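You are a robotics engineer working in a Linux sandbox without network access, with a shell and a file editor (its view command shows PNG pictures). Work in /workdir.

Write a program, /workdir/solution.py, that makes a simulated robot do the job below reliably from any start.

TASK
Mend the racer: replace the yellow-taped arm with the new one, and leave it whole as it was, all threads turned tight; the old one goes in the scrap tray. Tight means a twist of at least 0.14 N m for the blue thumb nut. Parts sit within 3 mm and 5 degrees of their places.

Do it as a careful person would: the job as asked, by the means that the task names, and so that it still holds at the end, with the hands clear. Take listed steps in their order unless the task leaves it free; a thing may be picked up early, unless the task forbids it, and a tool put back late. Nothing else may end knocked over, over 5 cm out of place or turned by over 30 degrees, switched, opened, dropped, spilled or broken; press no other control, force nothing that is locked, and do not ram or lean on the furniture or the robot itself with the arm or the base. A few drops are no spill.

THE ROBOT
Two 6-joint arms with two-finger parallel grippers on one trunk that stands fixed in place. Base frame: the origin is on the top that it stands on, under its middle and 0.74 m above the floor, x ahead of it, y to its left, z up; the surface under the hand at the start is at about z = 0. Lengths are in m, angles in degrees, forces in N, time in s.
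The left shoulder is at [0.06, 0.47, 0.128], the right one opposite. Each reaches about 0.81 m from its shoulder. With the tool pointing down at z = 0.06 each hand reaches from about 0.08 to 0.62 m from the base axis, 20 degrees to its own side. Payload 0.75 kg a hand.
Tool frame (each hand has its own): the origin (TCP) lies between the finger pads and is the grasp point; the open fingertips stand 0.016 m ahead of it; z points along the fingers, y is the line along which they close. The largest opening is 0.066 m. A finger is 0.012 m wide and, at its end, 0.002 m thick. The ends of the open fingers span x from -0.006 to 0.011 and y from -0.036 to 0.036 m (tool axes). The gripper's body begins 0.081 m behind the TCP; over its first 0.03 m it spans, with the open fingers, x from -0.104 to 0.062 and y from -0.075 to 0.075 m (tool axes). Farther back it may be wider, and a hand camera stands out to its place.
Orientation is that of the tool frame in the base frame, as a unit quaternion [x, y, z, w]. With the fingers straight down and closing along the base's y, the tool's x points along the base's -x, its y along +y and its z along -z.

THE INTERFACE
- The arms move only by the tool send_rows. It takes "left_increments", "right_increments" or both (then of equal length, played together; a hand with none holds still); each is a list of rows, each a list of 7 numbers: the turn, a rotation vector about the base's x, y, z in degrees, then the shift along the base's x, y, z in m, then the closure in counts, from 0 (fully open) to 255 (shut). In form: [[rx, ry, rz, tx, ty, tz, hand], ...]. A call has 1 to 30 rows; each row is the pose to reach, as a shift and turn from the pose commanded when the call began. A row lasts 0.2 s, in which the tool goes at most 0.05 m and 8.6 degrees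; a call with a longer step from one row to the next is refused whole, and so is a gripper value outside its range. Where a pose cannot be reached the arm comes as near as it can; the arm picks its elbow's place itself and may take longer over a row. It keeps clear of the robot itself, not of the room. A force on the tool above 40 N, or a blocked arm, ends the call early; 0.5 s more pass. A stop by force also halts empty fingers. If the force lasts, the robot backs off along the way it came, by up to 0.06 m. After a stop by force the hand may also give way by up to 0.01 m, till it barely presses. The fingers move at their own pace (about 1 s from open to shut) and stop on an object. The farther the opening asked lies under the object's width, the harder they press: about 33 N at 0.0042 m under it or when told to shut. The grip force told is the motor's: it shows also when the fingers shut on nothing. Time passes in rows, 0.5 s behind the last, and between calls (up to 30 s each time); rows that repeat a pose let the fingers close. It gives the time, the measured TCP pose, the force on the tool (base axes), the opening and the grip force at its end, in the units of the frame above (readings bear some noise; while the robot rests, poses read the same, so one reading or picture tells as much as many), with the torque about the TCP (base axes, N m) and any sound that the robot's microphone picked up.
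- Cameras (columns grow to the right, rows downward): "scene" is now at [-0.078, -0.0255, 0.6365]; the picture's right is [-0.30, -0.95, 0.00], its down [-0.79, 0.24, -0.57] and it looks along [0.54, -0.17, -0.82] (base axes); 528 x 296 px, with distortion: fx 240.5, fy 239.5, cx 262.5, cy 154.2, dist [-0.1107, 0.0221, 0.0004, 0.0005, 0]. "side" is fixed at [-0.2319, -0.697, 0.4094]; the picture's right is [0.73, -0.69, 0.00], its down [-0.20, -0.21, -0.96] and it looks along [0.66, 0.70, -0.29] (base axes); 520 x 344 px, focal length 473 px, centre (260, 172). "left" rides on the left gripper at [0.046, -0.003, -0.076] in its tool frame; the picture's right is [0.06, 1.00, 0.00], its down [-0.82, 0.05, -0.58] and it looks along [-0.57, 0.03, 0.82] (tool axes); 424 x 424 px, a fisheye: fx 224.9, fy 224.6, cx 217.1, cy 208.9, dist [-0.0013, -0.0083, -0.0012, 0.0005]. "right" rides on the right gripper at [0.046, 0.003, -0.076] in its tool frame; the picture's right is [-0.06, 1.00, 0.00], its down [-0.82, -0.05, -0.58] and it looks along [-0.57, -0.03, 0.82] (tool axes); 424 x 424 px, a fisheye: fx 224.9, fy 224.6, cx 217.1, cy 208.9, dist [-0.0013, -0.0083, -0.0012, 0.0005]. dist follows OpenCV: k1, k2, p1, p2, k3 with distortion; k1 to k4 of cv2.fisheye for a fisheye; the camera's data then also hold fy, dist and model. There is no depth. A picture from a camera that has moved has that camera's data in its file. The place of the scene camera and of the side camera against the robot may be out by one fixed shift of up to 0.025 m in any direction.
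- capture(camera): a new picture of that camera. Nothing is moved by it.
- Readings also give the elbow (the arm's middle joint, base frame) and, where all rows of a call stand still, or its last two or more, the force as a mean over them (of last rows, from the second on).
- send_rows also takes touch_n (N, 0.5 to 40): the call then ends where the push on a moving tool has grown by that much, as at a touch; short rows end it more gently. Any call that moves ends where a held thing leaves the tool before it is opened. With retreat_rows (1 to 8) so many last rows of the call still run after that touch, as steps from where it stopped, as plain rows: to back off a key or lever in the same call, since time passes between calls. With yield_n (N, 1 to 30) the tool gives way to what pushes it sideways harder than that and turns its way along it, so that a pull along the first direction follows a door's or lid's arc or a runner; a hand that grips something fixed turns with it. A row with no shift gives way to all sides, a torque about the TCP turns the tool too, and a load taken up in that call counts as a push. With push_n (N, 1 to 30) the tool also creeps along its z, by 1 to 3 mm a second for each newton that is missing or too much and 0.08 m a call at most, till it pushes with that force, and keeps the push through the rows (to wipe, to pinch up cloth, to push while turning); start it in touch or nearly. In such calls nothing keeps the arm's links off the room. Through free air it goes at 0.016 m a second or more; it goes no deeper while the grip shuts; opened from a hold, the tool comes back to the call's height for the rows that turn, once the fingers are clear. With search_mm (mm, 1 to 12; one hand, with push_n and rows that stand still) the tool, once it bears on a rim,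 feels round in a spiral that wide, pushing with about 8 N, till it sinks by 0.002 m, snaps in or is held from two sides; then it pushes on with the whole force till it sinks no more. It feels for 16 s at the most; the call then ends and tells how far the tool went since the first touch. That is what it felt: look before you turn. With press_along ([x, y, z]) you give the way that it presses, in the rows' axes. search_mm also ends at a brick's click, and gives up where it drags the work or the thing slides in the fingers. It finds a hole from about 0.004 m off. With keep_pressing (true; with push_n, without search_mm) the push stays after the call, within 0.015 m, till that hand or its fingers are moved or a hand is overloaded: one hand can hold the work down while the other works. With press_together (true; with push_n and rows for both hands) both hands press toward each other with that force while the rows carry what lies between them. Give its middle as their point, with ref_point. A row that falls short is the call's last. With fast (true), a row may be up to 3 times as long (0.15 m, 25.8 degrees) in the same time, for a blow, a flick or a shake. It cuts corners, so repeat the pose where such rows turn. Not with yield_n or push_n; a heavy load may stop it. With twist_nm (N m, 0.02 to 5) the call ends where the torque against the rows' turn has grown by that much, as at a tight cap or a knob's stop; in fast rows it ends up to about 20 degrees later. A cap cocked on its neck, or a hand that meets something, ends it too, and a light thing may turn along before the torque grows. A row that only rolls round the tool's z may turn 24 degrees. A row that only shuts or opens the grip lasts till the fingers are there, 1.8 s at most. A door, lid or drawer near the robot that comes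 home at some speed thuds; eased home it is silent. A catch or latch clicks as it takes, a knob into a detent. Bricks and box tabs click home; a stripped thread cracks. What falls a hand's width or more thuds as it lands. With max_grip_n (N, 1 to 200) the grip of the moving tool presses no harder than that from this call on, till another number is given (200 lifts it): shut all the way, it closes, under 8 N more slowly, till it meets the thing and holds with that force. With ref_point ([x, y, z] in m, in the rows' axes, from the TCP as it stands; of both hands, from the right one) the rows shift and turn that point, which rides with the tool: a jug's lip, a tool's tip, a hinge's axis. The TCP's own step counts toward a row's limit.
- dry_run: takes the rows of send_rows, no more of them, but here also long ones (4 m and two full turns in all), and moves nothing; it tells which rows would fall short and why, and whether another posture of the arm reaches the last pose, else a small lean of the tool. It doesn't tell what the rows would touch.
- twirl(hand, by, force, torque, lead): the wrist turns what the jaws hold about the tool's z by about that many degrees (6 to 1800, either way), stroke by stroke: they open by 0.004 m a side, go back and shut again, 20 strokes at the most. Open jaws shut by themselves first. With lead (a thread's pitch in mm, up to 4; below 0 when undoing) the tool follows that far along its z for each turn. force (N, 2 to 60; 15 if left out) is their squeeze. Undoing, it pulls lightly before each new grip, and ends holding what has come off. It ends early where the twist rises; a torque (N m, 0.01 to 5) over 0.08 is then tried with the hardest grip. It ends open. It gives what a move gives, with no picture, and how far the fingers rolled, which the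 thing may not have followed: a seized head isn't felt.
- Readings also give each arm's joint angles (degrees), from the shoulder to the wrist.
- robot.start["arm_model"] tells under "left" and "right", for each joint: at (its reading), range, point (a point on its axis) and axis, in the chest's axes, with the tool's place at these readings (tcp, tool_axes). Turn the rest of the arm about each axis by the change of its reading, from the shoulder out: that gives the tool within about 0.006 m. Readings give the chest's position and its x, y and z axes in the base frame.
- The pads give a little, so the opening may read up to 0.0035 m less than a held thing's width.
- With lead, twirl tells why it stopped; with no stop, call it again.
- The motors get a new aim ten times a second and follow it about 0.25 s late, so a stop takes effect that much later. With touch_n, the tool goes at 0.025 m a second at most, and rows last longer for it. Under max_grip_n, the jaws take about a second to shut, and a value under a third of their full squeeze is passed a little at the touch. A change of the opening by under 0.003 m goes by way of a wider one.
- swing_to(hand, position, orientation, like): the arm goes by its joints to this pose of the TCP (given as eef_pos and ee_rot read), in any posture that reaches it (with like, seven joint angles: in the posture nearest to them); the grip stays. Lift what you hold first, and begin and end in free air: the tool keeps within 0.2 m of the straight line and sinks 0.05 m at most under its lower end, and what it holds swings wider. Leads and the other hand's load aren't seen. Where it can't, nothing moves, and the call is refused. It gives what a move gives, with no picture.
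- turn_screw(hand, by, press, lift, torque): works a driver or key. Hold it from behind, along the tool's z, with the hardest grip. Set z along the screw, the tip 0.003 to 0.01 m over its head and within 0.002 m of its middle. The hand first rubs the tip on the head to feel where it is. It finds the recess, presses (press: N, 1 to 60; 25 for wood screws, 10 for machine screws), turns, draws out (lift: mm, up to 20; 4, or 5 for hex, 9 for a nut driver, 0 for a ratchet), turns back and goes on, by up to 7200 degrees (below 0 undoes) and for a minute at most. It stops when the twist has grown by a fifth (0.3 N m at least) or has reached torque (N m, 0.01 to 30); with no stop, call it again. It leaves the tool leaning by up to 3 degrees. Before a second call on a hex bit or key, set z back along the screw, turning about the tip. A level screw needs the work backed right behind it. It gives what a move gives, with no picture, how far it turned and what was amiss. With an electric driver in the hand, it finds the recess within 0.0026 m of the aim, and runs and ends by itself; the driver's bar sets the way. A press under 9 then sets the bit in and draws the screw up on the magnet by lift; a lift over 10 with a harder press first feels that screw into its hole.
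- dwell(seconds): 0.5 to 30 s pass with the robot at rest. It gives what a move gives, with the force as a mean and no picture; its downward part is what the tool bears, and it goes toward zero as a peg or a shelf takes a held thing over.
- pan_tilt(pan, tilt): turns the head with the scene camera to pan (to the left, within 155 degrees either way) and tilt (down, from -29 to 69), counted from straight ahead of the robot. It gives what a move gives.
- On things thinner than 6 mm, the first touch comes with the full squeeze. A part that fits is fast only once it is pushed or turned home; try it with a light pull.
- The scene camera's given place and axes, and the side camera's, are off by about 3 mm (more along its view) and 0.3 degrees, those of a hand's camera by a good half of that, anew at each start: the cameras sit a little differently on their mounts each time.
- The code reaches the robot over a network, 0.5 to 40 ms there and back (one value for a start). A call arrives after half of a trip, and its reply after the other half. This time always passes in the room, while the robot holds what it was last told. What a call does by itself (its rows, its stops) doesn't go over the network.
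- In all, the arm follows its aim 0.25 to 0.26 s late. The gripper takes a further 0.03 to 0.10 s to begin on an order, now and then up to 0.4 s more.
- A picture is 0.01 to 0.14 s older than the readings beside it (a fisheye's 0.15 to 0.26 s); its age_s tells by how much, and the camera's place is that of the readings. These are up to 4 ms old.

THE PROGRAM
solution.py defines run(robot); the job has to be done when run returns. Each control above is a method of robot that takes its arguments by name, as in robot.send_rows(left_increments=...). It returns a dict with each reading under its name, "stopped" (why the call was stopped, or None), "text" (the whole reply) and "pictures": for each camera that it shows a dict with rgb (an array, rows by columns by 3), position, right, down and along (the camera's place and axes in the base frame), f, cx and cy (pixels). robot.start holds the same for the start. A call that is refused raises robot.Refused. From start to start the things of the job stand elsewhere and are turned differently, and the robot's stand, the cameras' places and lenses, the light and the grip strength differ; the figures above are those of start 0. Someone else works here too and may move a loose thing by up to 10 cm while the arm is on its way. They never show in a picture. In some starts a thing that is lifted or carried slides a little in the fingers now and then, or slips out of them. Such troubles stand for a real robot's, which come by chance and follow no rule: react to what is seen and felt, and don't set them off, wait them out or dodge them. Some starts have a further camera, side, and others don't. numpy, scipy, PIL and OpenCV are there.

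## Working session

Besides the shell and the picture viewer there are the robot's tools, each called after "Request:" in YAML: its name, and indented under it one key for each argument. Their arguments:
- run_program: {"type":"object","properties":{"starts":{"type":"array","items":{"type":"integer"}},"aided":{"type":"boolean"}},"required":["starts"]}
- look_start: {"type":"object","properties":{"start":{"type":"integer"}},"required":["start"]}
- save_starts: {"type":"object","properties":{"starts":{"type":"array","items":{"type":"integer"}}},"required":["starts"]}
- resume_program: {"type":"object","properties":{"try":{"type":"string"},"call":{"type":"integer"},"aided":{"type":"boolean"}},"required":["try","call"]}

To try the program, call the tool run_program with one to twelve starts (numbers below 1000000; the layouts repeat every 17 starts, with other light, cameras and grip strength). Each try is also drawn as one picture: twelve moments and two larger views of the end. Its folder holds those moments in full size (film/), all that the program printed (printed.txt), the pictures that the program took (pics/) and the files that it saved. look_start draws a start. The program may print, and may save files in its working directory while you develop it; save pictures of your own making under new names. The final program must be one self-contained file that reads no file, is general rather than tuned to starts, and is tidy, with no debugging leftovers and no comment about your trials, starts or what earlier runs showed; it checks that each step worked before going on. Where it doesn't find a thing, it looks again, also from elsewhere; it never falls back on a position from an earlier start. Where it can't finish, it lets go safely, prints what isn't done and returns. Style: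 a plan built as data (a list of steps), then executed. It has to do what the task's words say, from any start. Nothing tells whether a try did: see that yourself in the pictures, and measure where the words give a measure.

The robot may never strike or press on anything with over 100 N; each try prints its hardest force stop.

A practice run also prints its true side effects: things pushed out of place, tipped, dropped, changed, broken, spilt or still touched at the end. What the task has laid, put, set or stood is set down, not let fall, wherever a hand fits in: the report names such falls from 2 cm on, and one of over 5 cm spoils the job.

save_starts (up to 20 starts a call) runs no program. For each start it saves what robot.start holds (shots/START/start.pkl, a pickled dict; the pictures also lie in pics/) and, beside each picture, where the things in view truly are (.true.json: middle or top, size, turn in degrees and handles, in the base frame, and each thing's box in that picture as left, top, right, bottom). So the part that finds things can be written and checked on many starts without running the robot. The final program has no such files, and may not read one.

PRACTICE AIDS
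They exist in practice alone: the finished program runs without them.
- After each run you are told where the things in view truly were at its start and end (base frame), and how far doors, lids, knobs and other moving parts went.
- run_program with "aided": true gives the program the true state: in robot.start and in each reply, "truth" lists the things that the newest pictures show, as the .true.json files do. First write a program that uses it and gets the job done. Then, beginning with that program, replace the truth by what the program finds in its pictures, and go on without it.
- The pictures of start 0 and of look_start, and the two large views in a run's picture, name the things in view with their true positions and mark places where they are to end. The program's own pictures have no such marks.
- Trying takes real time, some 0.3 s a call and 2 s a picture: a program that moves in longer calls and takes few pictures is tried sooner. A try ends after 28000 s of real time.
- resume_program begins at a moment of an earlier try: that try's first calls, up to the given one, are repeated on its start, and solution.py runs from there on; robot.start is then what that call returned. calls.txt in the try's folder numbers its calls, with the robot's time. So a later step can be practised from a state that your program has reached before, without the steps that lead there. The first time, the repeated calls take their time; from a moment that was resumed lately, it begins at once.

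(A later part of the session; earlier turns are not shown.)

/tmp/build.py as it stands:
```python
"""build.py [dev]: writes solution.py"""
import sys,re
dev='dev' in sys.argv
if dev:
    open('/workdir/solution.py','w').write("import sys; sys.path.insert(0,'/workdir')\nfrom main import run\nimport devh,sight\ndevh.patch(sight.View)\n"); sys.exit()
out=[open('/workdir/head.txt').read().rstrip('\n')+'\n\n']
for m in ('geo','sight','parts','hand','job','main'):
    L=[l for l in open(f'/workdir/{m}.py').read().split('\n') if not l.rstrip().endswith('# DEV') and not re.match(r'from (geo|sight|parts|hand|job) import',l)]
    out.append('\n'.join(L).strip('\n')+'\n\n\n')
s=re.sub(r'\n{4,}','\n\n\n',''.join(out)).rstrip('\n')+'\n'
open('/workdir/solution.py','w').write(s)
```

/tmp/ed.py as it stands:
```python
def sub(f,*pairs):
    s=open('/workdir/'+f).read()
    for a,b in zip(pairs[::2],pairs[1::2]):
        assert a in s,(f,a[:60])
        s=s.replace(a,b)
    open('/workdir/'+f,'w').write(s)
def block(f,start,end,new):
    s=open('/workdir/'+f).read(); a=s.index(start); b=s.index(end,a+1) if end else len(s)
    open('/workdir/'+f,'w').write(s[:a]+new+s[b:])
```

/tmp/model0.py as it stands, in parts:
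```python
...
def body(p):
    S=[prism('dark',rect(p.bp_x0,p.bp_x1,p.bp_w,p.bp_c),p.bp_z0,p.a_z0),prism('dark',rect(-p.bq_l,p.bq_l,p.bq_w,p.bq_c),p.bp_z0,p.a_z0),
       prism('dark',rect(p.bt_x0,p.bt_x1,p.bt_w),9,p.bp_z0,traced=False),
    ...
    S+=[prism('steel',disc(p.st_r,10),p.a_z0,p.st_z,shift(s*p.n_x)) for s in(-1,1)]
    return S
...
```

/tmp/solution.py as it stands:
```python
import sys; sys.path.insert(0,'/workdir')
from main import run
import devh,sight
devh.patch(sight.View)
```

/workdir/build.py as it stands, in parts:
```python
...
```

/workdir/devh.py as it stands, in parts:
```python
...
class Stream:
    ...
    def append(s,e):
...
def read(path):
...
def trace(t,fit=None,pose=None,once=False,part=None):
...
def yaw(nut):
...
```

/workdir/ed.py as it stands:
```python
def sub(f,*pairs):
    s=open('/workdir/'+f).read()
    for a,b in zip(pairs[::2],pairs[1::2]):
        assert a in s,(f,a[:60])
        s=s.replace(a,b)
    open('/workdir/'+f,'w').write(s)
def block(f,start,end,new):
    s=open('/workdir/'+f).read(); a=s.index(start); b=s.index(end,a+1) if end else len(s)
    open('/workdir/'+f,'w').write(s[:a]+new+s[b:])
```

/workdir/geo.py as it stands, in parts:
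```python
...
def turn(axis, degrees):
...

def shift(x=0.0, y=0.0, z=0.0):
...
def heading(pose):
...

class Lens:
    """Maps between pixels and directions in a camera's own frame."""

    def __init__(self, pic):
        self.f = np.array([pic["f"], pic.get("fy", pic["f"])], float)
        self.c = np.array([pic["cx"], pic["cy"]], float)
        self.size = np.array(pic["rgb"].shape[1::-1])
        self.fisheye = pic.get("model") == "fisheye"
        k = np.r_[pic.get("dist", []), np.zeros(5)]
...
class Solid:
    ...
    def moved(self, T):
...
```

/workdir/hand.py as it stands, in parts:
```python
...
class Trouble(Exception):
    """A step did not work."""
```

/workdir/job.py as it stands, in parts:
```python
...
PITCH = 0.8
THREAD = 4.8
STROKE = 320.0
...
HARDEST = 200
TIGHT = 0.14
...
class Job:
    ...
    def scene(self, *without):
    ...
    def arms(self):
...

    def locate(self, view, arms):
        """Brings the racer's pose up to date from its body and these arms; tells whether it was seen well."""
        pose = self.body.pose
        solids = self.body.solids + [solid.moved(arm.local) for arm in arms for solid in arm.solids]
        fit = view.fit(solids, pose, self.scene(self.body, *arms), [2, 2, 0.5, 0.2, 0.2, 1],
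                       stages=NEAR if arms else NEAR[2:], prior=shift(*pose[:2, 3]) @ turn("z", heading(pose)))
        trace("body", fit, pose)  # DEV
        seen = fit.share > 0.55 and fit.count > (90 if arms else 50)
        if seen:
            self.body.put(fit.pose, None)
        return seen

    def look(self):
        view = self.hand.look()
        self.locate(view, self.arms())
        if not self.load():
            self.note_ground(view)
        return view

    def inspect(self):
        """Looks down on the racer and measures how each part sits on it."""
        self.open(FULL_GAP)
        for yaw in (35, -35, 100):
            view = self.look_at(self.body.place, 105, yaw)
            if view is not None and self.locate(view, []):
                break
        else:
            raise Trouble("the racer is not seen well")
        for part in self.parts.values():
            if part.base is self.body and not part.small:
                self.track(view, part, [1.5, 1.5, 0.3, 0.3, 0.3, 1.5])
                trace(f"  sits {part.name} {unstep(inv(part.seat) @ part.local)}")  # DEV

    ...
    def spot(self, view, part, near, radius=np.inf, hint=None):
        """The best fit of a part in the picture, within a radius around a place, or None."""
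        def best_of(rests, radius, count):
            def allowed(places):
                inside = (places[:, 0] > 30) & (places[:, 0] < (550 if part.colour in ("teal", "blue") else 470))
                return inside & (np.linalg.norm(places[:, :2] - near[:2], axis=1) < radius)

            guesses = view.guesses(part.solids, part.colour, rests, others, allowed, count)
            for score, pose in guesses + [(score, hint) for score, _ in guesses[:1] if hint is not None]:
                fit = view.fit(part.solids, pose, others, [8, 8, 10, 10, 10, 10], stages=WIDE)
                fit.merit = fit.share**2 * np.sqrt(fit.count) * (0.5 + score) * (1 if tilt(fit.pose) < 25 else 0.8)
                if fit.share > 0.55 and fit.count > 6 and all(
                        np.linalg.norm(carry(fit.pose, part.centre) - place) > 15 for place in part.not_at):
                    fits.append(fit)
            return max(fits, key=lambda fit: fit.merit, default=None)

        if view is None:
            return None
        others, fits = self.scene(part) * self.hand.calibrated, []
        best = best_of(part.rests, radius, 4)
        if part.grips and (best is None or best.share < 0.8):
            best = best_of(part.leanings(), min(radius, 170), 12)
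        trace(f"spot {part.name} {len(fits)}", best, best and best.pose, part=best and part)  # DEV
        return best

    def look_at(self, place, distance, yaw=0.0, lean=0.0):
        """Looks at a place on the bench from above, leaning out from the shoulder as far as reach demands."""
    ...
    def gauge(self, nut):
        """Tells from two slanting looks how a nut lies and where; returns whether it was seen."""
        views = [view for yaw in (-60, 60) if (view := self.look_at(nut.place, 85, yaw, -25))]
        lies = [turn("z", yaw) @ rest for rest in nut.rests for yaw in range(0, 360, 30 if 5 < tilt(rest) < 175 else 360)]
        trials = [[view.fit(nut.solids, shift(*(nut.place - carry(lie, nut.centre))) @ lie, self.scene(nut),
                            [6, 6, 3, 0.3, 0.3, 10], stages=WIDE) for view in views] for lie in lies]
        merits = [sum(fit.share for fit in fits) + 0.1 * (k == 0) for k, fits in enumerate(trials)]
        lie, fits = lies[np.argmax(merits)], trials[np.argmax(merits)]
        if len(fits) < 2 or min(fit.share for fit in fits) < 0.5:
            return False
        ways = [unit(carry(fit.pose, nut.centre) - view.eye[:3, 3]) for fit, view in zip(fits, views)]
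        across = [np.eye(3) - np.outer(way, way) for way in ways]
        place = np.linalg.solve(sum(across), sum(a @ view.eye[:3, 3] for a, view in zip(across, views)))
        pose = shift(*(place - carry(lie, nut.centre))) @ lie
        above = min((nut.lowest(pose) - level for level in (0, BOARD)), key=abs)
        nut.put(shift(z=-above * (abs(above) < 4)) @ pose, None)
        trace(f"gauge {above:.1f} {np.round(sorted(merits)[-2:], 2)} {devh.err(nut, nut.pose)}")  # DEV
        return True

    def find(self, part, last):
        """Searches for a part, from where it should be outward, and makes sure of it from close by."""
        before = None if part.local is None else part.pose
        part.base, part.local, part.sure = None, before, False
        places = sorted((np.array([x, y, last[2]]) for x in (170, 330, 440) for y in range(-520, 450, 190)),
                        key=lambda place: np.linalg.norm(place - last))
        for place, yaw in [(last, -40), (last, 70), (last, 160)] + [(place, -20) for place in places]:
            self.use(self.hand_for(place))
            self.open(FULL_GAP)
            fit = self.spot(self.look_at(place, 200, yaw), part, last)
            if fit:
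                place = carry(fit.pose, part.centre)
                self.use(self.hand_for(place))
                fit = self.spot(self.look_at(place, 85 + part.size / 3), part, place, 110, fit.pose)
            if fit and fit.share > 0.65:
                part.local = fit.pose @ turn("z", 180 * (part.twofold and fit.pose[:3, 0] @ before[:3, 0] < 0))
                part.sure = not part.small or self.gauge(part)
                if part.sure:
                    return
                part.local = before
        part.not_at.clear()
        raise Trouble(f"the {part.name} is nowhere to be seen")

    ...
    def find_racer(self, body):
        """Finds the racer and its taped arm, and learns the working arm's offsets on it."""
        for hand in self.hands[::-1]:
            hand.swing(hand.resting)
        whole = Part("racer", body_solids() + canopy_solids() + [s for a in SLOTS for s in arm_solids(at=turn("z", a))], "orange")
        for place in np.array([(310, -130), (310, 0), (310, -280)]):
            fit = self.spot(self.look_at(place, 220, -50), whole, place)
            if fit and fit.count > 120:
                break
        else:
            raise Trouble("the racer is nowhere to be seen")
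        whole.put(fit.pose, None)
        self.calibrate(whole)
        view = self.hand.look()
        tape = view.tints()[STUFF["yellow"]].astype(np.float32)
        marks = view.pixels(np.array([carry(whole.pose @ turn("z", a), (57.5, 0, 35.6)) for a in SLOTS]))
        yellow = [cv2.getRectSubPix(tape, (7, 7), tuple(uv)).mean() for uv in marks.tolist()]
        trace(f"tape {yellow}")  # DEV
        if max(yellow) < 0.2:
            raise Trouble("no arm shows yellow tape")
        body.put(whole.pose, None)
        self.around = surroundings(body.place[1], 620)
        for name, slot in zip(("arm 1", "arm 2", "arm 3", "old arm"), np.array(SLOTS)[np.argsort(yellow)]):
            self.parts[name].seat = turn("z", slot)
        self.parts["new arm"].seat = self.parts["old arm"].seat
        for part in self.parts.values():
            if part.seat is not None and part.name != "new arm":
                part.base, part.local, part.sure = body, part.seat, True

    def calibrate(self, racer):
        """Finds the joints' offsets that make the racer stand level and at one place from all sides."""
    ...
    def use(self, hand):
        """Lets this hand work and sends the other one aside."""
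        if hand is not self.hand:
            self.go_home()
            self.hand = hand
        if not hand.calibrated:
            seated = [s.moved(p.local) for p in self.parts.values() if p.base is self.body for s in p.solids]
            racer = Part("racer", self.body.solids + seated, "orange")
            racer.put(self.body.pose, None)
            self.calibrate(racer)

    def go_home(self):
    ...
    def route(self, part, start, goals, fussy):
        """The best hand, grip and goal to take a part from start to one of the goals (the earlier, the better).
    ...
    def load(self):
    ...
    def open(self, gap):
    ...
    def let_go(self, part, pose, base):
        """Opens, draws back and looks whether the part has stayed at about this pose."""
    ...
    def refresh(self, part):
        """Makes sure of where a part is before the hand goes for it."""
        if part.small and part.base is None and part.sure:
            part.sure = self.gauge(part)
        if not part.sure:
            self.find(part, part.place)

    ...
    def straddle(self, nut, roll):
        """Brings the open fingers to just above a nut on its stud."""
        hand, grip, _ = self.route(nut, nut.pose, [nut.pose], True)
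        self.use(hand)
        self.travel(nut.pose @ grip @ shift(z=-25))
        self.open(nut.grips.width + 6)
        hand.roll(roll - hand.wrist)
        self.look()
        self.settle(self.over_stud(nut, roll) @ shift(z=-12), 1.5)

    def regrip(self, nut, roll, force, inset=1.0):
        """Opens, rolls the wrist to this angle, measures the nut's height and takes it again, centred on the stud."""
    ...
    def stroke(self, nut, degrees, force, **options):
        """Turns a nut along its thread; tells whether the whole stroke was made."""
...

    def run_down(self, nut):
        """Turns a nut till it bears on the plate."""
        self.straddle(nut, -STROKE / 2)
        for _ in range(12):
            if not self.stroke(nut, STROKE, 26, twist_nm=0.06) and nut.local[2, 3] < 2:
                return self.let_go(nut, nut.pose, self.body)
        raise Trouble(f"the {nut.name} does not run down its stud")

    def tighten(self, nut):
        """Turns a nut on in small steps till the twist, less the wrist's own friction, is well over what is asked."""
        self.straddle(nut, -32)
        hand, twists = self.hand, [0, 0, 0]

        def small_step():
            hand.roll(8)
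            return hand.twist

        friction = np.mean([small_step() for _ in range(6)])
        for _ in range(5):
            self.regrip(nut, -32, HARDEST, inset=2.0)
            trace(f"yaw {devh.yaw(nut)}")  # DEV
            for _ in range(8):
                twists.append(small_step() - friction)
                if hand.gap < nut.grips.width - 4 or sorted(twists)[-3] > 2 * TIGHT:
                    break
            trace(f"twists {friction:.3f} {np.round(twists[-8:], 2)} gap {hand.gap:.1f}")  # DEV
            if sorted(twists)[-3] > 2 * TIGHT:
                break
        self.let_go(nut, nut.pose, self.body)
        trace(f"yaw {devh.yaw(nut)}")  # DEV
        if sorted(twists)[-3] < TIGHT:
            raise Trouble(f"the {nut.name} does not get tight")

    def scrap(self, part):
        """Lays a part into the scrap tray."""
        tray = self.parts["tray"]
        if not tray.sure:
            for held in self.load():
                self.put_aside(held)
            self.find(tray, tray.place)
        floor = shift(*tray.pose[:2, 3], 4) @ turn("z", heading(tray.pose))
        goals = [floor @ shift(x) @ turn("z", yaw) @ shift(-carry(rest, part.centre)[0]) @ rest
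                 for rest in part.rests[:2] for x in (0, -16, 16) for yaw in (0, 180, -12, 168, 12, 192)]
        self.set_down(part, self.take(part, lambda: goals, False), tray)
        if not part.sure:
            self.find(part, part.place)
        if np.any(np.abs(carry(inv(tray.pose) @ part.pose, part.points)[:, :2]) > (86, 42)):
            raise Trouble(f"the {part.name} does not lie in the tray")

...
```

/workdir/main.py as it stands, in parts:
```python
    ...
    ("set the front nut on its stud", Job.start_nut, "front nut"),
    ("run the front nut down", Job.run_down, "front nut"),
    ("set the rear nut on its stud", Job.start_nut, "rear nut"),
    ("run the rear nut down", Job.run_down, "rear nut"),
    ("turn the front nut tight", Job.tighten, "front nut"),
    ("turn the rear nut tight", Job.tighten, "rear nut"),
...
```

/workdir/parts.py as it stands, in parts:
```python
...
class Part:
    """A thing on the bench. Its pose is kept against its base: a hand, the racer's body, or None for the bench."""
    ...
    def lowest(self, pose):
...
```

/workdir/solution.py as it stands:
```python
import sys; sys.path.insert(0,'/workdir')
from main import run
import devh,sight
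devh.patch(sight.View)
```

```bash
cd /workdir && python3 - <<'E'
from ed import *
block('job.py','    def locate(self','    def look(self)','''    def racer(self):
        """The racer with what now sits on it, as one part."""
        seated = [s.moved(p.local) for p in self.parts.values() if p.base is self.body for s in p.solids]
        racer = Part("racer", self.body.solids + seated, "orange")
        racer.put(self.body.pose, None)
        return racer

    def locate(self, view, arms):
        """Brings the racer's pose up to date from its body and these arms; tells whether it was seen well."""
        pose, others = self.body.pose, self.scene(self.body, *arms)
        solids = self.body.solids + [solid.moved(arm.local) for arm in arms for solid in arm.solids]
        fit = view.fit(solids, pose, others, [2, 2, 0.5, 0.2, 0.2, 1], stages=NEAR if arms else NEAR[2:], prior=level(pose))
        trace("body", fit, pose)  # DEV
        enough = 90 if arms else 50
        if fit.share < 0.55 and fit.count > 1.5 * enough * fit.share:
            starts = [shift(x, y) @ level(pose) for x, y in ((0, 0), (-8, -8), (-8, 8), (8, -8), (8, 8))]
            wider = max((view.fit(solids, start, others, [8, 8, 0.5, 0.2, 0.2, 4], stages=WIDE) for start in starts),
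                        key=lambda fit: fit.share)
            trace("wider", wider, pose)  # DEV
            self.body.sure = wider.share > 0.35
            fit = wider if wider.share > fit.share + 0.1 else fit
        seen = fit.share > 0.55 and fit.count > enough
        if seen:
            self.body.put(fit.pose, None)
            self.body.sure = True
        return seen

''')
sub('job.py','''            if view is not None and self.locate(view, []):
                break
        else:
''','''            if view is not None and self.locate(view, []):
                break
            racer = self.racer()
            if fit := self.spot(self.look_at(racer.place, 200, yaw), racer, racer.place, 130):
                self.body.put(facing(fit.pose, racer.pose), None)
        else:
''',
'''self.scene(part) * self.hand.calibrated, []''','''self.scene(part) if part.name in self.parts else [], []''',
'''                part.local = fit.pose @ turn("z", 180 * (part.twofold and fit.pose[:3, 0] @ before[:3, 0] < 0))
''','''                part.local = facing(fit.pose, before) if part.twofold else fit.pose
''',
'''            seated = [s.moved(p.local) for p in self.parts.values() if p.base is self.body for s in p.solids]
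            racer = Part("racer", self.body.solids + seated, "orange")
            racer.put(self.body.pose, None)
            self.calibrate(racer)
''','''            self.calibrate(self.racer())
''',
'''        body.put(whole.pose, None)
''','''        body.local, body.sure = whole.pose, True
''',
'''        """Makes sure of where a part is before the hand goes for it."""
''','''        """Makes sure of where the racer and a part are before the hand goes for it."""
        if not self.body.sure and not self.load():
            self.inspect()
''',
'''        """Brings the open fingers to just above a nut on its stud."""
        hand, grip, _ = self.route(nut, nut.pose, [nut.pose], True)
        self.use(hand)
''','''        """Brings the open fingers to just above a nut on its stud."""
        self.refresh(nut)
        way = self.route(nut, nut.pose, [nut.pose], True)
        if way is None:
            raise Trouble(f"no hand gets at the {nut.name}")
        hand, grip, _ = way
        self.use(hand)
''',
'''    def run_down(self, nut):
''','''    def run_on(self, nut):
        """Turns a nut most of the way down, so that the plate still lies flat on all arms."""
        self.straddle(nut, -STROKE / 2)
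        for _ in range(int(360 * THREAD / PITCH / STROKE)):
            if not self.stroke(nut, STROKE, 26, twist_nm=0.06) and nut.local[2, 3] < 2:
                break
        self.let_go(nut, nut.pose, self.body)

    def run_down(self, nut):
''',
'floor = shift(*tray.pose[:2, 3], 4) @ turn("z", heading(tray.pose))','floor = shift(z=4) @ level(tray.pose)')
block('job.py','        friction = np.mean','    def scrap','''        def reached():
            return sorted(twists)[-3]

        friction = np.mean([small_step() for _ in range(6)])
        for _ in range(6):
            self.regrip(nut, -32, HARDEST, inset=2.0)
            trace(f"yaw {devh.yaw(nut)}")  # DEV
            gripped = hand.pose[:2, 3]
            for _ in range(8):
                twists.append(small_step() - friction)
                if np.linalg.norm(hand.pose[:2, 3] - gripped) > 4 or reached() > 1.7 * TIGHT:
                    break
            trace(f"twists {friction:.3f} {np.round(twists[-8:], 2)} gap {hand.gap:.1f}")  # DEV
            if reached() > 1.7 * TIGHT:
                break
        self.let_go(nut, nut.pose, self.body)
        trace(f"yaw {devh.yaw(nut)}")  # DEV
        if reached() < 1.1 * TIGHT:
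            raise Trouble(f"the {nut.name} does not get tight")

''')
sub('job.py','level in (0, BOARD)), key=abs)','floor in (0, BOARD)), key=abs)','nut.lowest(pose) - level for','nut.lowest(pose) - floor for')
sub('geo.py','''class Lens:''','''def level(pose):
    """The pose at the same place and heading, upright and at height 0."""
    return shift(*pose[:2, 3]) @ turn("z", heading(pose))


def facing(pose, like):
    """The pose, turned end for end if its x points against that of the other one."""
    return pose @ turn("z", 180 * (pose[:3, 0] @ like[:3, 0] < 0))


class Lens:''')
sub('main.py','''    ("run the front nut down", Job.run_down, "front nut"),
''','''    ("run the front nut on loosely", Job.run_on, "front nut"),
''','''    ("turn the front nut tight",''','''    ("run the front nut down", Job.run_down, "front nut"),
    ("turn the front nut tight",''')
E
python3 build.py && python3 -c "import ast;ast.parse(open('/workdir/solution.py').read())" && python3 -m pyflakes solution.py 2>&1 | head; wc -l solution.py; grep -n "devh\|trace(" solution.py
```

```text
python3.13: No module named pyflakes
1541 solution.py
```

```bash
cd /workdir && python3 - <<'E'
from ed import *
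sub('job.py','''        self.refresh(nut)
        way = self.route(nut''','''        if not self.body.sure:
            self.inspect()
        way = self.route(nut''')
E
python3 build.py && python3 -c "import solution"; for n in 18 19 21 25; do echo $((n%17)); done; python3 -c "print([(n,n%17) for n in range(1020,1037)])"
```

```text
1
2
4
8
[(1020, 0), (1021, 1), (1022, 2), (1023, 3), (1024, 4), (1025, 5), (1026, 6), (1027, 7), (1028, 8), (1029, 9), (1030, 10), (1031, 11), (1032, 12), (1033, 13), (1034, 14), (1035, 15), (1036, 16)]
```

Request:
run_program:
  starts: [1025]

```text
start 1025: the program ran to its end; ended at 1048 s after 680 calls; force stops 0; side effects: none; picture: runs/032_start1025/film.png
truly, at the start (base frame, m): arm middle [0.377, -0.172, 0.038], turned -45.0 degrees; arm middle [0.377, -0.077, 0.038], turned 45.0 degrees; arm middle [0.283, -0.078, 0.038], turned 135.0 degrees; arm middle [0.343, -0.398, 0.027], turned 86.0 degrees; silver clamp plate middle [0.33, -0.125, 0.041], turned -90.0 degrees; orange canopy middle [0.33, -0.125, 0.051], turned -90.0 degrees; yellow-taped arm middle [0.283, -0.172, 0.038], turned -135.0 degrees; scrap top [0.42, 0.08, 0.013], turned -90.0 degrees; racer body middle [0.334, -0.125, 0.034], turned -90.0 degrees; green repair board middle [0.33, -0.125, 0.014], turned -90.0 degrees; racer leaflet middle [0.596, -0.209, 0.133], turned -94.0 degrees; scrap tray middle [0.42, 0.08, 0.023], turned -90.0 degrees; landing pad middle [0.366, 0.37, 0.001], its own corners [[0.208, 0.537, 0.001], [0.205, 0.21, 0.001], [0.535, 0.212, 0.001], [0.425, 0.393, 0.001]], 88% lying open
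truly, at the end (base frame, m): arm middle [0.377, -0.173, 0.038], turned -45.0 degrees; arm middle [0.377, -0.078, 0.038], turned 46.0 degrees; arm middle [0.282, -0.078, 0.038], turned 135.0 degrees; arm middle [0.283, -0.173, 0.038], turned -134.0 degrees; silver clamp plate middle [0.33, -0.124, 0.041], turned -91.0 degrees; orange canopy middle [0.33, -0.125, 0.051], turned -90.0 degrees; yellow-taped arm middle [0.419, 0.068, 0.034], turned -97.0 degrees; scrap top [0.42, 0.08, 0.013], turned -90.0 degrees; landing pad middle [0.366, 0.37, 0.001], its own corners [[0.208, 0.537, 0.001], [0.205, 0.21, 0.001], [0.535, 0.212, 0.001], [0.425, 0.393, 0.001]], 88% lying open; racer body middle [0.334, -0.125, 0.034], turned -91.0 degrees; green repair board middle [0.33, -0.125, 0.014], turned -90.0 degrees; racer leaflet middle [0.596, -0.209, 0.133], turned -94.0 degrees; scrap tray middle [0.42, 0.08, 0.023], turned -90.0 degrees
The racer is mended.
```

```bash
cd /workdir && cp solution.py sol_fallback1.py && python3 build.py dev
```

```text
(no output)
```

Request:
run_program:
  starts: [1,2,4,8,9,10,13,15]
  aided: true

```text
start 1: the program ran to its end; ended at 1065 s after 707 calls; force stops 0; side effects: none; picture: runs/033_start1/film.png
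truly, at the start (base frame, m): arm middle [0.377, -0.172, 0.038], turned -45.0 degrees; arm middle [0.377, -0.078, 0.038], turned 45.0 degrees; arm middle [0.283, -0.078, 0.038], turned 135.0 degrees; arm middle [0.397, -0.298, 0.038], turned -73.0 degrees; silver clamp plate middle [0.33, -0.125, 0.041], turned -90.0 degrees; orange canopy middle [0.33, -0.125, 0.051], turned -90.0 degrees; yellow-taped arm middle [0.283, -0.172, 0.038], turned -135.0 degrees; scrap top [0.42, 0.08, 0.013], turned -90.0 degrees; racer body middle [0.334, -0.125, 0.034], turned -90.0 degrees; green repair board middle [0.33, -0.125, 0.014], turned -90.0 degrees; scrap tray middle [0.42, 0.08, 0.023], turned -90.0 degrees; racer leaflet middle [0.607, -0.21, 0.133], turned -93.0 degrees; landing pad middle [0.366, 0.37, 0.001], its own corners [[0.209, 0.537, 0.001], [0.205, 0.21, 0.001], [0.535, 0.212, 0.001], [0.425, 0.393, 0.001]], 88% lying open
truly, at the end (base frame, m): arm middle [0.378, -0.172, 0.038], turned -43.0 degrees; arm middle [0.377, -0.077, 0.038], turned 46.0 degrees; arm middle [0.283, -0.078, 0.038], turned 136.0 degrees; arm middle [0.284, -0.173, 0.038], turned -133.0 degrees; silver clamp plate middle [0.33, -0.124, 0.041], turned -91.0 degrees; orange canopy middle [0.33, -0.125, 0.051], turned -90.0 degrees; yellow-taped arm middle [0.422, 0.069, 0.034], turned -99.0 degrees; scrap top [0.42, 0.08, 0.013], turned -90.0 degrees; landing pad middle [0.366, 0.37, 0.001], its own corners [[0.209, 0.537, 0.001], [0.205, 0.21, 0.001], [0.535, 0.212, 0.001], [0.425, 0.393, 0.001]], 88% lying open; racer body middle [0.335, -0.125, 0.034], turned -91.0 degrees; green repair board middle [0.33, -0.125, 0.014], turned -90.0 degrees; scrap tray middle [0.42, 0.08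, 0.023], turned -90.0 degrees; racer leaflet middle [0.607, -0.21, 0.133], turned -93.0 degrees
The racer is mended.

start 2: the program ran to its end; ended at 1079 s after 704 calls; force stops 0; side effects: none; picture: runs/033_start2/film.png
truly, at the start (base frame, m): arm middle [0.377, -0.122, 0.038], turned -45.0 degrees; arm middle [0.377, -0.028, 0.038], turned 45.0 degrees; arm middle [0.283, -0.028, 0.038], turned 135.0 degrees; arm middle [0.423, -0.27, 0.038], turned 55.0 degrees; silver clamp plate middle [0.33, -0.075, 0.041], turned -90.0 degrees; orange canopy middle [0.33, -0.075, 0.051], turned -90.0 degrees; yellow-taped arm middle [0.283, -0.122, 0.038], turned -135.0 degrees; scrap top [0.42, 0.13, 0.013], turned -90.0 degrees; scrap tray middle [0.42, 0.13, 0.023], turned -90.0 degrees; racer body middle [0.334, -0.075, 0.034], turned -90.0 degrees; green repair board middle [0.33, -0.075, 0.014], turned -90.0 degrees; racer leaflet middle [0.602, -0.066, 0.133], turned -89.0 degrees; landing pad middle [0.366, 0.42, 0.001], its own corners [[0.209, 0.587, 0.001], [0.205, 0.26, 0.001], [0.535, 0.262, 0.001], [0.425, 0.443, 0.001]], 88% lying open; blue wire reel middle [0.699, -0.435, 0.377], turned 90.0 degrees; grey wire reel middle [0.699, 0.315, 0.377], turned 90.0 degrees
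truly, at the end (base frame, m): arm middle [0.379, -0.122, 0.038], turned -42.0 degrees; arm middle [0.377, -0.028, 0.038], turned 46.0 degrees; arm middle [0.283, -0.027, 0.038], turned 134.0 degrees; arm middle [0.284, -0.123, 0.038], turned -133.0 degrees; silver clamp plate middle [0.33, -0.075, 0.041], turned -91.0 degrees; orange canopy middle [0.33, -0.075, 0.051], turned -91.0 degrees; yellow-taped arm middle [0.417, 0.115, 0.034], turned -96.0 degrees; scrap top [0.42, 0.13, 0.013], turned -90.0 degrees; landing pad middle [0.366, 0.42, 0.001], its own corners [[0.209, 0.587, 0.001], [0.205, 0.26, 0.001], [0.535, 0.262, 0.001], [0.425, 0.443, 0.001]], 88% lying open; scrap tray middle [0.42, 0.13, 0.023], turned -90.0 degrees; racer body middle [0.334, -0.075, 0.034], turned -91.0 degrees; green repair board middle [0.33, -0.075, 0.014], turned -90.0 degrees
The racer is mended.

start 4: the program ran to its end; ended at 1187 s after 760 calls; force stops 0; side effects: none; picture: runs/033_start4/film.png
truly, at the start (base frame, m): arm middle [0.377, -0.072, 0.038], turned -45.0 degrees; arm middle [0.377, 0.023, 0.038], turned 45.0 degrees; arm middle [0.283, 0.022, 0.038], turned 135.0 degrees; arm middle [0.405, -0.199, 0.038], turned -109.0 degrees; silver clamp plate middle [0.33, -0.025, 0.041], turned -90.0 degrees; orange canopy middle [0.33, -0.025, 0.051], turned -90.0 degrees; yellow-taped arm middle [0.283, -0.072, 0.038], turned -135.0 degrees; scrap top [0.42, 0.18, 0.013], turned -90.0 degrees; scrap tray middle [0.42, 0.18, 0.023], turned -90.0 degrees; racer body middle [0.334, -0.025, 0.034], turned -90.0 degrees; green repair board middle [0.33, -0.025, 0.014], turned -90.0 degrees; racer leaflet middle [0.595, -0.026,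 0.133], turned -92.0 degrees; landing pad middle [0.366, 0.47, 0.001], its own corners [[0.208, 0.637, 0.001], [0.205, 0.31, 0.001], [0.535, 0.312, 0.001], [0.425, 0.493, 0.001]], 88% lying open
truly, at the end (base frame, m): arm middle [0.377, -0.073, 0.038], turned -45.0 degrees; arm middle [0.377, 0.022, 0.038], turned 46.0 degrees; arm middle [0.283, 0.022, 0.038], turned 135.0 degrees; arm middle [0.282, -0.072, 0.038], turned -136.0 degrees; silver clamp plate middle [0.329, -0.025, 0.041], turned -91.0 degrees; blue thumb nut middle [0.286, -0.025, 0.043], turned 159.0 degrees; blue thumb nut middle [0.374, -0.026, 0.043], turned 97.0 degrees; orange canopy middle [0.33, -0.026, 0.051], turned -90.0 degrees; yellow-taped arm middle [0.421, 0.18, 0.034], turned -102.0 degrees; scrap top [0.419, 0.18, 0.013], turned -90.0 degrees; landing pad middle [0.366, 0.47, 0.001], its own corners [[0.208, 0.637, 0.001], [0.205, 0.31, 0.001], [0.535, 0.312, 0.001], [0.425, 0.493, 0.001]], 88% lying open; scrap tray middle [0.419, 0.18, 0.023], turned -90.0 degrees
The racer is mended.

start 8: the program ran to its end; ended at 1274 s after 774 calls; force stops 0; side effects: none; picture: runs/033_start8/film.png
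truly, at the start (base frame, m): arm middle [0.377, -0.222, 0.038], turned -45.0 degrees; arm middle [0.377, -0.128, 0.038], turned 45.0 degrees; arm middle [0.283, -0.128, 0.038], turned 135.0 degrees; arm middle [0.466, -0.494, 0.016], turned -122.0 degrees; silver clamp plate middle [0.33, -0.175, 0.041], turned -90.0 degrees; orange canopy middle [0.33, -0.175, 0.051], turned -90.0 degrees; yellow-taped arm middle [0.283, -0.222, 0.038], turned -135.0 degrees; scrap top [0.42, 0.03, 0.013], turned -90.0 degrees; scrap tray middle [0.42, 0.03, 0.023], turned -90.0 degrees; racer body middle [0.334, -0.175, 0.034], turned -90.0 degrees; green repair board middle [0.33, -0.175, 0.014], turned -90.0 degrees; racer leaflet middle [0.588, -0.165, 0.133], turned -89.0 degrees; landing pad middle [0.366, 0.32, 0.001], its own corners [[0.209, 0.487, 0.001], [0.205, 0.16, 0.001], [0.535, 0.162, 0.001], [0.425, 0.343, 0.001]], 88% lying open
truly, at the end (base frame, m): arm middle [0.378, -0.222, 0.038], turned -44.0 degrees; arm middle [0.378, -0.127, 0.038], turned 45.0 degrees; arm middle [0.283, -0.127, 0.038], turned 135.0 degrees; arm middle [0.283, -0.222, 0.038], turned -135.0 degrees; silver clamp plate middle [0.33, -0.174, 0.041], turned -91.0 degrees; blue thumb nut middle [0.286, -0.175, 0.043], turned -125.0 degrees; blue thumb nut middle [0.374, -0.175, 0.043], turned 176.0 degrees; orange canopy middle [0.33, -0.175, 0.051], turned -90.0 degrees; yellow-taped arm middle [0.422, 0.019, 0.034], turned -104.0 degrees; scrap top [0.42, 0.03, 0.013], turned -90.0 degrees; landing pad middle [0.366, 0.32, 0.001], its own corners [[0.209, 0.487, 0.001], [0.205, 0.16, 0.001], [0.535, 0.162, 0.001], [0.425, 0.343, 0.001]], 88% lying open; racer body middle [0.334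, -0.175, 0.034], turned -91.0 degrees; green repair board middle [0.33, -0.175, 0.014], turned -90.0 degrees
The racer is mended.

start 9: the program ran to its end; ended at 1410 s after 958 calls; force stops 0; side effects: none; picture: runs/033_start9/film.png
truly, at the start (base frame, m): arm middle [0.377, -0.172, 0.038], turned -45.0 degrees; arm middle [0.377, -0.078, 0.038], turned 45.0 degrees; arm middle [0.283, -0.078, 0.038], turned 135.0 degrees; arm middle [0.118, -0.08, 0.021], turned 57.0 degrees; silver clamp plate middle [0.33, -0.125, 0.041], turned -90.0 degrees; orange canopy middle [0.33, -0.125, 0.051], turned -90.0 degrees; yellow-taped arm middle [0.283, -0.172, 0.038], turned -135.0 degrees; scrap top [0.42, 0.08, 0.013], turned -90.0 degrees; scrap tray middle [0.42, 0.08, 0.023], turned -90.0 degrees; racer body middle [0.334, -0.125, 0.034], turned -90.0 degrees; green repair board middle [0.33, -0.125, 0.014], turned -90.0 degrees; racer leaflet middle [0.587, -0.138, 0.133], turned -90.0 degrees; landing pad middle [0.366, 0.37, 0.001], its own corners [[0.209, 0.537, 0.001], [0.205, 0.21, 0.001], [0.535, 0.212, 0.001], [0.425, 0.393, 0.001]], 88% lying open; grey wire reel middle [0.699, 0.265, 0.377], turned 90.0 degrees
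truly, at the end (base frame, m): arm middle [0.378, -0.172, 0.038], turned -43.0 degrees; arm middle [0.377, -0.078, 0.038], turned 46.0 degrees; arm middle [0.284, -0.077, 0.038], turned 133.0 degrees; arm middle [0.282, -0.173, 0.038], turned -135.0 degrees; silver clamp plate middle [0.329, -0.126, 0.041], turned -91.0 degrees; orange canopy middle [0.33, -0.125, 0.051], turned -90.0 degrees; yellow-taped arm middle [0.42, 0.068, 0.034], turned -99.0 degrees; scrap top [0.42, 0.08, 0.013], turned -90.0 degrees; landing pad middle [0.366, 0.37, 0.001], its own corners [[0.209, 0.537, 0.001], [0.205, 0.21, 0.001], [0.535, 0.212, 0.001], [0.425, 0.393, 0.001]], 88% lying open; racer body middle [0.334, -0.125, 0.034], turned -91.0 degrees; green repair board middle [0.33, -0.125, 0.014], turned -90.0 degrees; scrap tray middle [0.42, 0.08, 0.023], turned -90.0 degrees
The racer is mended.

start 10: the program ran to its end; ended at 547 s after 311 calls; force stops 0; side effects: none; picture: runs/033_start10/film.png
truly, at the start (base frame, m): arm middle [0.377, -0.122, 0.038], turned -45.0 degrees; arm middle [0.377, -0.027, 0.038], turned 45.0 degrees; arm middle [0.283, -0.028, 0.038], turned 135.0 degrees; arm middle [0.4, -0.38, 0.026], turned 37.0 degrees; silver clamp plate middle [0.33, -0.075, 0.041], turned -90.0 degrees; orange canopy middle [0.33, -0.075, 0.051], turned -90.0 degrees; yellow-taped arm middle [0.283, -0.122, 0.038], turned -135.0 degrees; scrap top [0.42, 0.13, 0.013], turned -90.0 degrees; scrap tray middle [0.42, 0.13, 0.023], turned -90.0 degrees; racer body middle [0.334, -0.075, 0.034], turned -90.0 degrees; green repair board middle [0.33, -0.075, 0.014], turned -90.0 degrees; racer leaflet middle [0.583, -0.049, 0.133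], turned -90.0 degrees; landing pad middle [0.366, 0.42, 0.001], its own corners [[0.208, 0.587, 0.001], [0.205, 0.26, 0.001], [0.535, 0.262, 0.001], [0.425, 0.443, 0.001]], 88% lying open
truly, at the end (base frame, m): arm middle [0.377, -0.123, 0.038], turned -45.0 degrees; arm middle [0.377, -0.028, 0.038], turned 46.0 degrees; arm middle [0.282, -0.028, 0.038], turned 135.0 degrees; arm middle [0.303, 0.086, 0.03], turned -132.0 degrees; silver clamp plate middle [0.288, -0.298, 0.016], turned -90.0 degrees; blue thumb nut middle [0.325, 0.002, 0.016], turned -158.0 degrees; blue thumb nut middle [0.226, 0.063, 0.016], turned -56.0 degrees; orange canopy middle [0.327, -0.217, 0.023], turned -90.0 degrees; yellow-taped arm middle [0.42, 0.117, 0.034], turned -100.0 degrees; scrap top [0.42, 0.13, 0.013], turned -90.0 degrees; landing pad middle [0.366, 0.42, 0.001], its own corners [[0.208, 0.587, 0.001], [0.205, 0.26, 0.001], [0.535, 0.262, 0.001], [0.425, 0.443, 0.001]], 88% lying open; scrap tray middle [0.42, 0.13, 0.023], turned -90.0 degrees; racer body middle [0.334, -0.076, 0.034], turned -90.0 degrees; green repair board middle [0.33, -0.075, 0.014], turned -90.0 degrees
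Could not put in the new arm: the new arm has slid in the fingers.
Not done: put in the new arm; see that arm 1 sits on its pins; see that arm 2 sits on its pins; see that arm 3 sits on its pins; put on the clamp plate; set the front nut on its stud; run the front nut on loosely; set the rear nut on its stud; run the rear nut down; run the front nut down; turn the front nut tight; turn the rear nut tight; see that the clamp plate still sits right; put on the canopy

start 13: the program ran to its end; ended at 1068 s after 696 calls; force stops 0; side effects: none; picture: runs/033_start13/film.png
truly, at the start (base frame, m): arm middle [0.377, -0.172, 0.038], turned -45.0 degrees; arm middle [0.377, -0.078, 0.038], turned 45.0 degrees; arm middle [0.283, -0.078, 0.038], turned 135.0 degrees; arm middle [0.287, -0.34, 0.03], turned 146.0 degrees; silver clamp plate middle [0.33, -0.125, 0.041], turned -90.0 degrees; orange canopy middle [0.33, -0.125, 0.051], turned -90.0 degrees; yellow-taped arm middle [0.283, -0.172, 0.038], turned -135.0 degrees; scrap top [0.42, 0.08, 0.013], turned -90.0 degrees; racer body middle [0.334, -0.125, 0.034], turned -90.0 degrees; green repair board middle [0.33, -0.125, 0.014], turned -90.0 degrees; scrap tray middle [0.42, 0.08, 0.023], turned -90.0 degrees; racer leaflet middle [0.595, -0.06, 0.133], turned -87.0 degrees; landing pad middle [0.366, 0.37, 0.001], its own corners [[0.209, 0.537, 0.001], [0.205, 0.21, 0.001], [0.535, 0.212, 0.001], [0.425, 0.393, 0.001]], 88% lying open
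truly, at the end (base frame, m): arm middle [0.379, -0.171, 0.038], turned -42.0 degrees; arm middle [0.377, -0.077, 0.038], turned 46.0 degrees; arm middle [0.284, -0.077, 0.038], turned 134.0 degrees; arm middle [0.283, -0.172, 0.038], turned -135.0 degrees; silver clamp plate middle [0.33, -0.124, 0.041], turned -91.0 degrees; orange canopy middle [0.33, -0.125, 0.051], turned -90.0 degrees; yellow-taped arm middle [0.418, 0.068, 0.034], turned -97.0 degrees; scrap top [0.42, 0.08, 0.013], turned -90.0 degrees; landing pad middle [0.366, 0.37, 0.001], its own corners [[0.209, 0.537, 0.001], [0.205, 0.21, 0.001], [0.535, 0.212, 0.001], [0.425, 0.393, 0.001]], 88% lying open; racer body middle [0.334, -0.125, 0.034], turned -91.0 degrees; green repair board middle [0.33, -0.125, 0.014], turned -90.0 degrees; scrap tray middle [0.42, 0.08, 0.023], turned -90.0 degrees
The racer is mended.

start 15: the program ran to its end; ended at 1027 s after 683 calls; force stops 0; side effects: none; picture: runs/033_start15/film.png
truly, at the start (base frame, m): arm middle [0.377, -0.172, 0.038], turned -45.0 degrees; arm middle [0.377, -0.077, 0.038], turned 45.0 degrees; arm middle [0.283, -0.078, 0.038], turned 135.0 degrees; arm middle [0.249, -0.338, 0.03], turned -22.0 degrees; silver clamp plate middle [0.33, -0.125, 0.041], turned -90.0 degrees; orange canopy middle [0.33, -0.125, 0.051], turned -90.0 degrees; yellow-taped arm middle [0.283, -0.172, 0.038], turned -135.0 degrees; scrap top [0.42, 0.08, 0.013], turned -90.0 degrees; racer body middle [0.334, -0.125, 0.034], turned -90.0 degrees; scrap tray middle [0.42, 0.08, 0.023], turned -90.0 degrees; green repair board middle [0.33, -0.125, 0.014], turned -90.0 degrees; racer leaflet middle [0.596, -0.164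, 0.133], turned -91.0 degrees; landing pad middle [0.366, 0.37, 0.001], its own corners [[0.208, 0.537, 0.001], [0.205, 0.21, 0.001], [0.535, 0.212, 0.001], [0.425, 0.393, 0.001]], 88% lying open
truly, at the end (base frame, m): arm middle [0.377, -0.172, 0.038], turned -44.0 degrees; arm middle [0.377, -0.077, 0.038], turned 46.0 degrees; arm middle [0.282, -0.077, 0.038], turned 135.0 degrees; arm middle [0.282, -0.172, 0.038], turned -135.0 degrees; silver clamp plate middle [0.329, -0.124, 0.041], turned -91.0 degrees; orange canopy middle [0.329, -0.125, 0.051], turned -90.0 degrees; yellow-taped arm middle [0.419, 0.067, 0.034], turned -99.0 degrees; scrap top [0.42, 0.08, 0.013], turned -90.0 degrees; landing pad middle [0.366, 0.37, 0.001], its own corners [[0.208, 0.537, 0.001], [0.205, 0.21, 0.001], [0.535, 0.212, 0.001], [0.425, 0.393, 0.001]], 88% lying open; racer body middle [0.334, -0.125, 0.034], turned -91.0 degrees; green repair board middle [0.33, -0.125, 0.014], turned -90.0 degrees; scrap tray middle [0.42, 0.08, 0.023], turned -90.0 degrees
The racer is mended.
```

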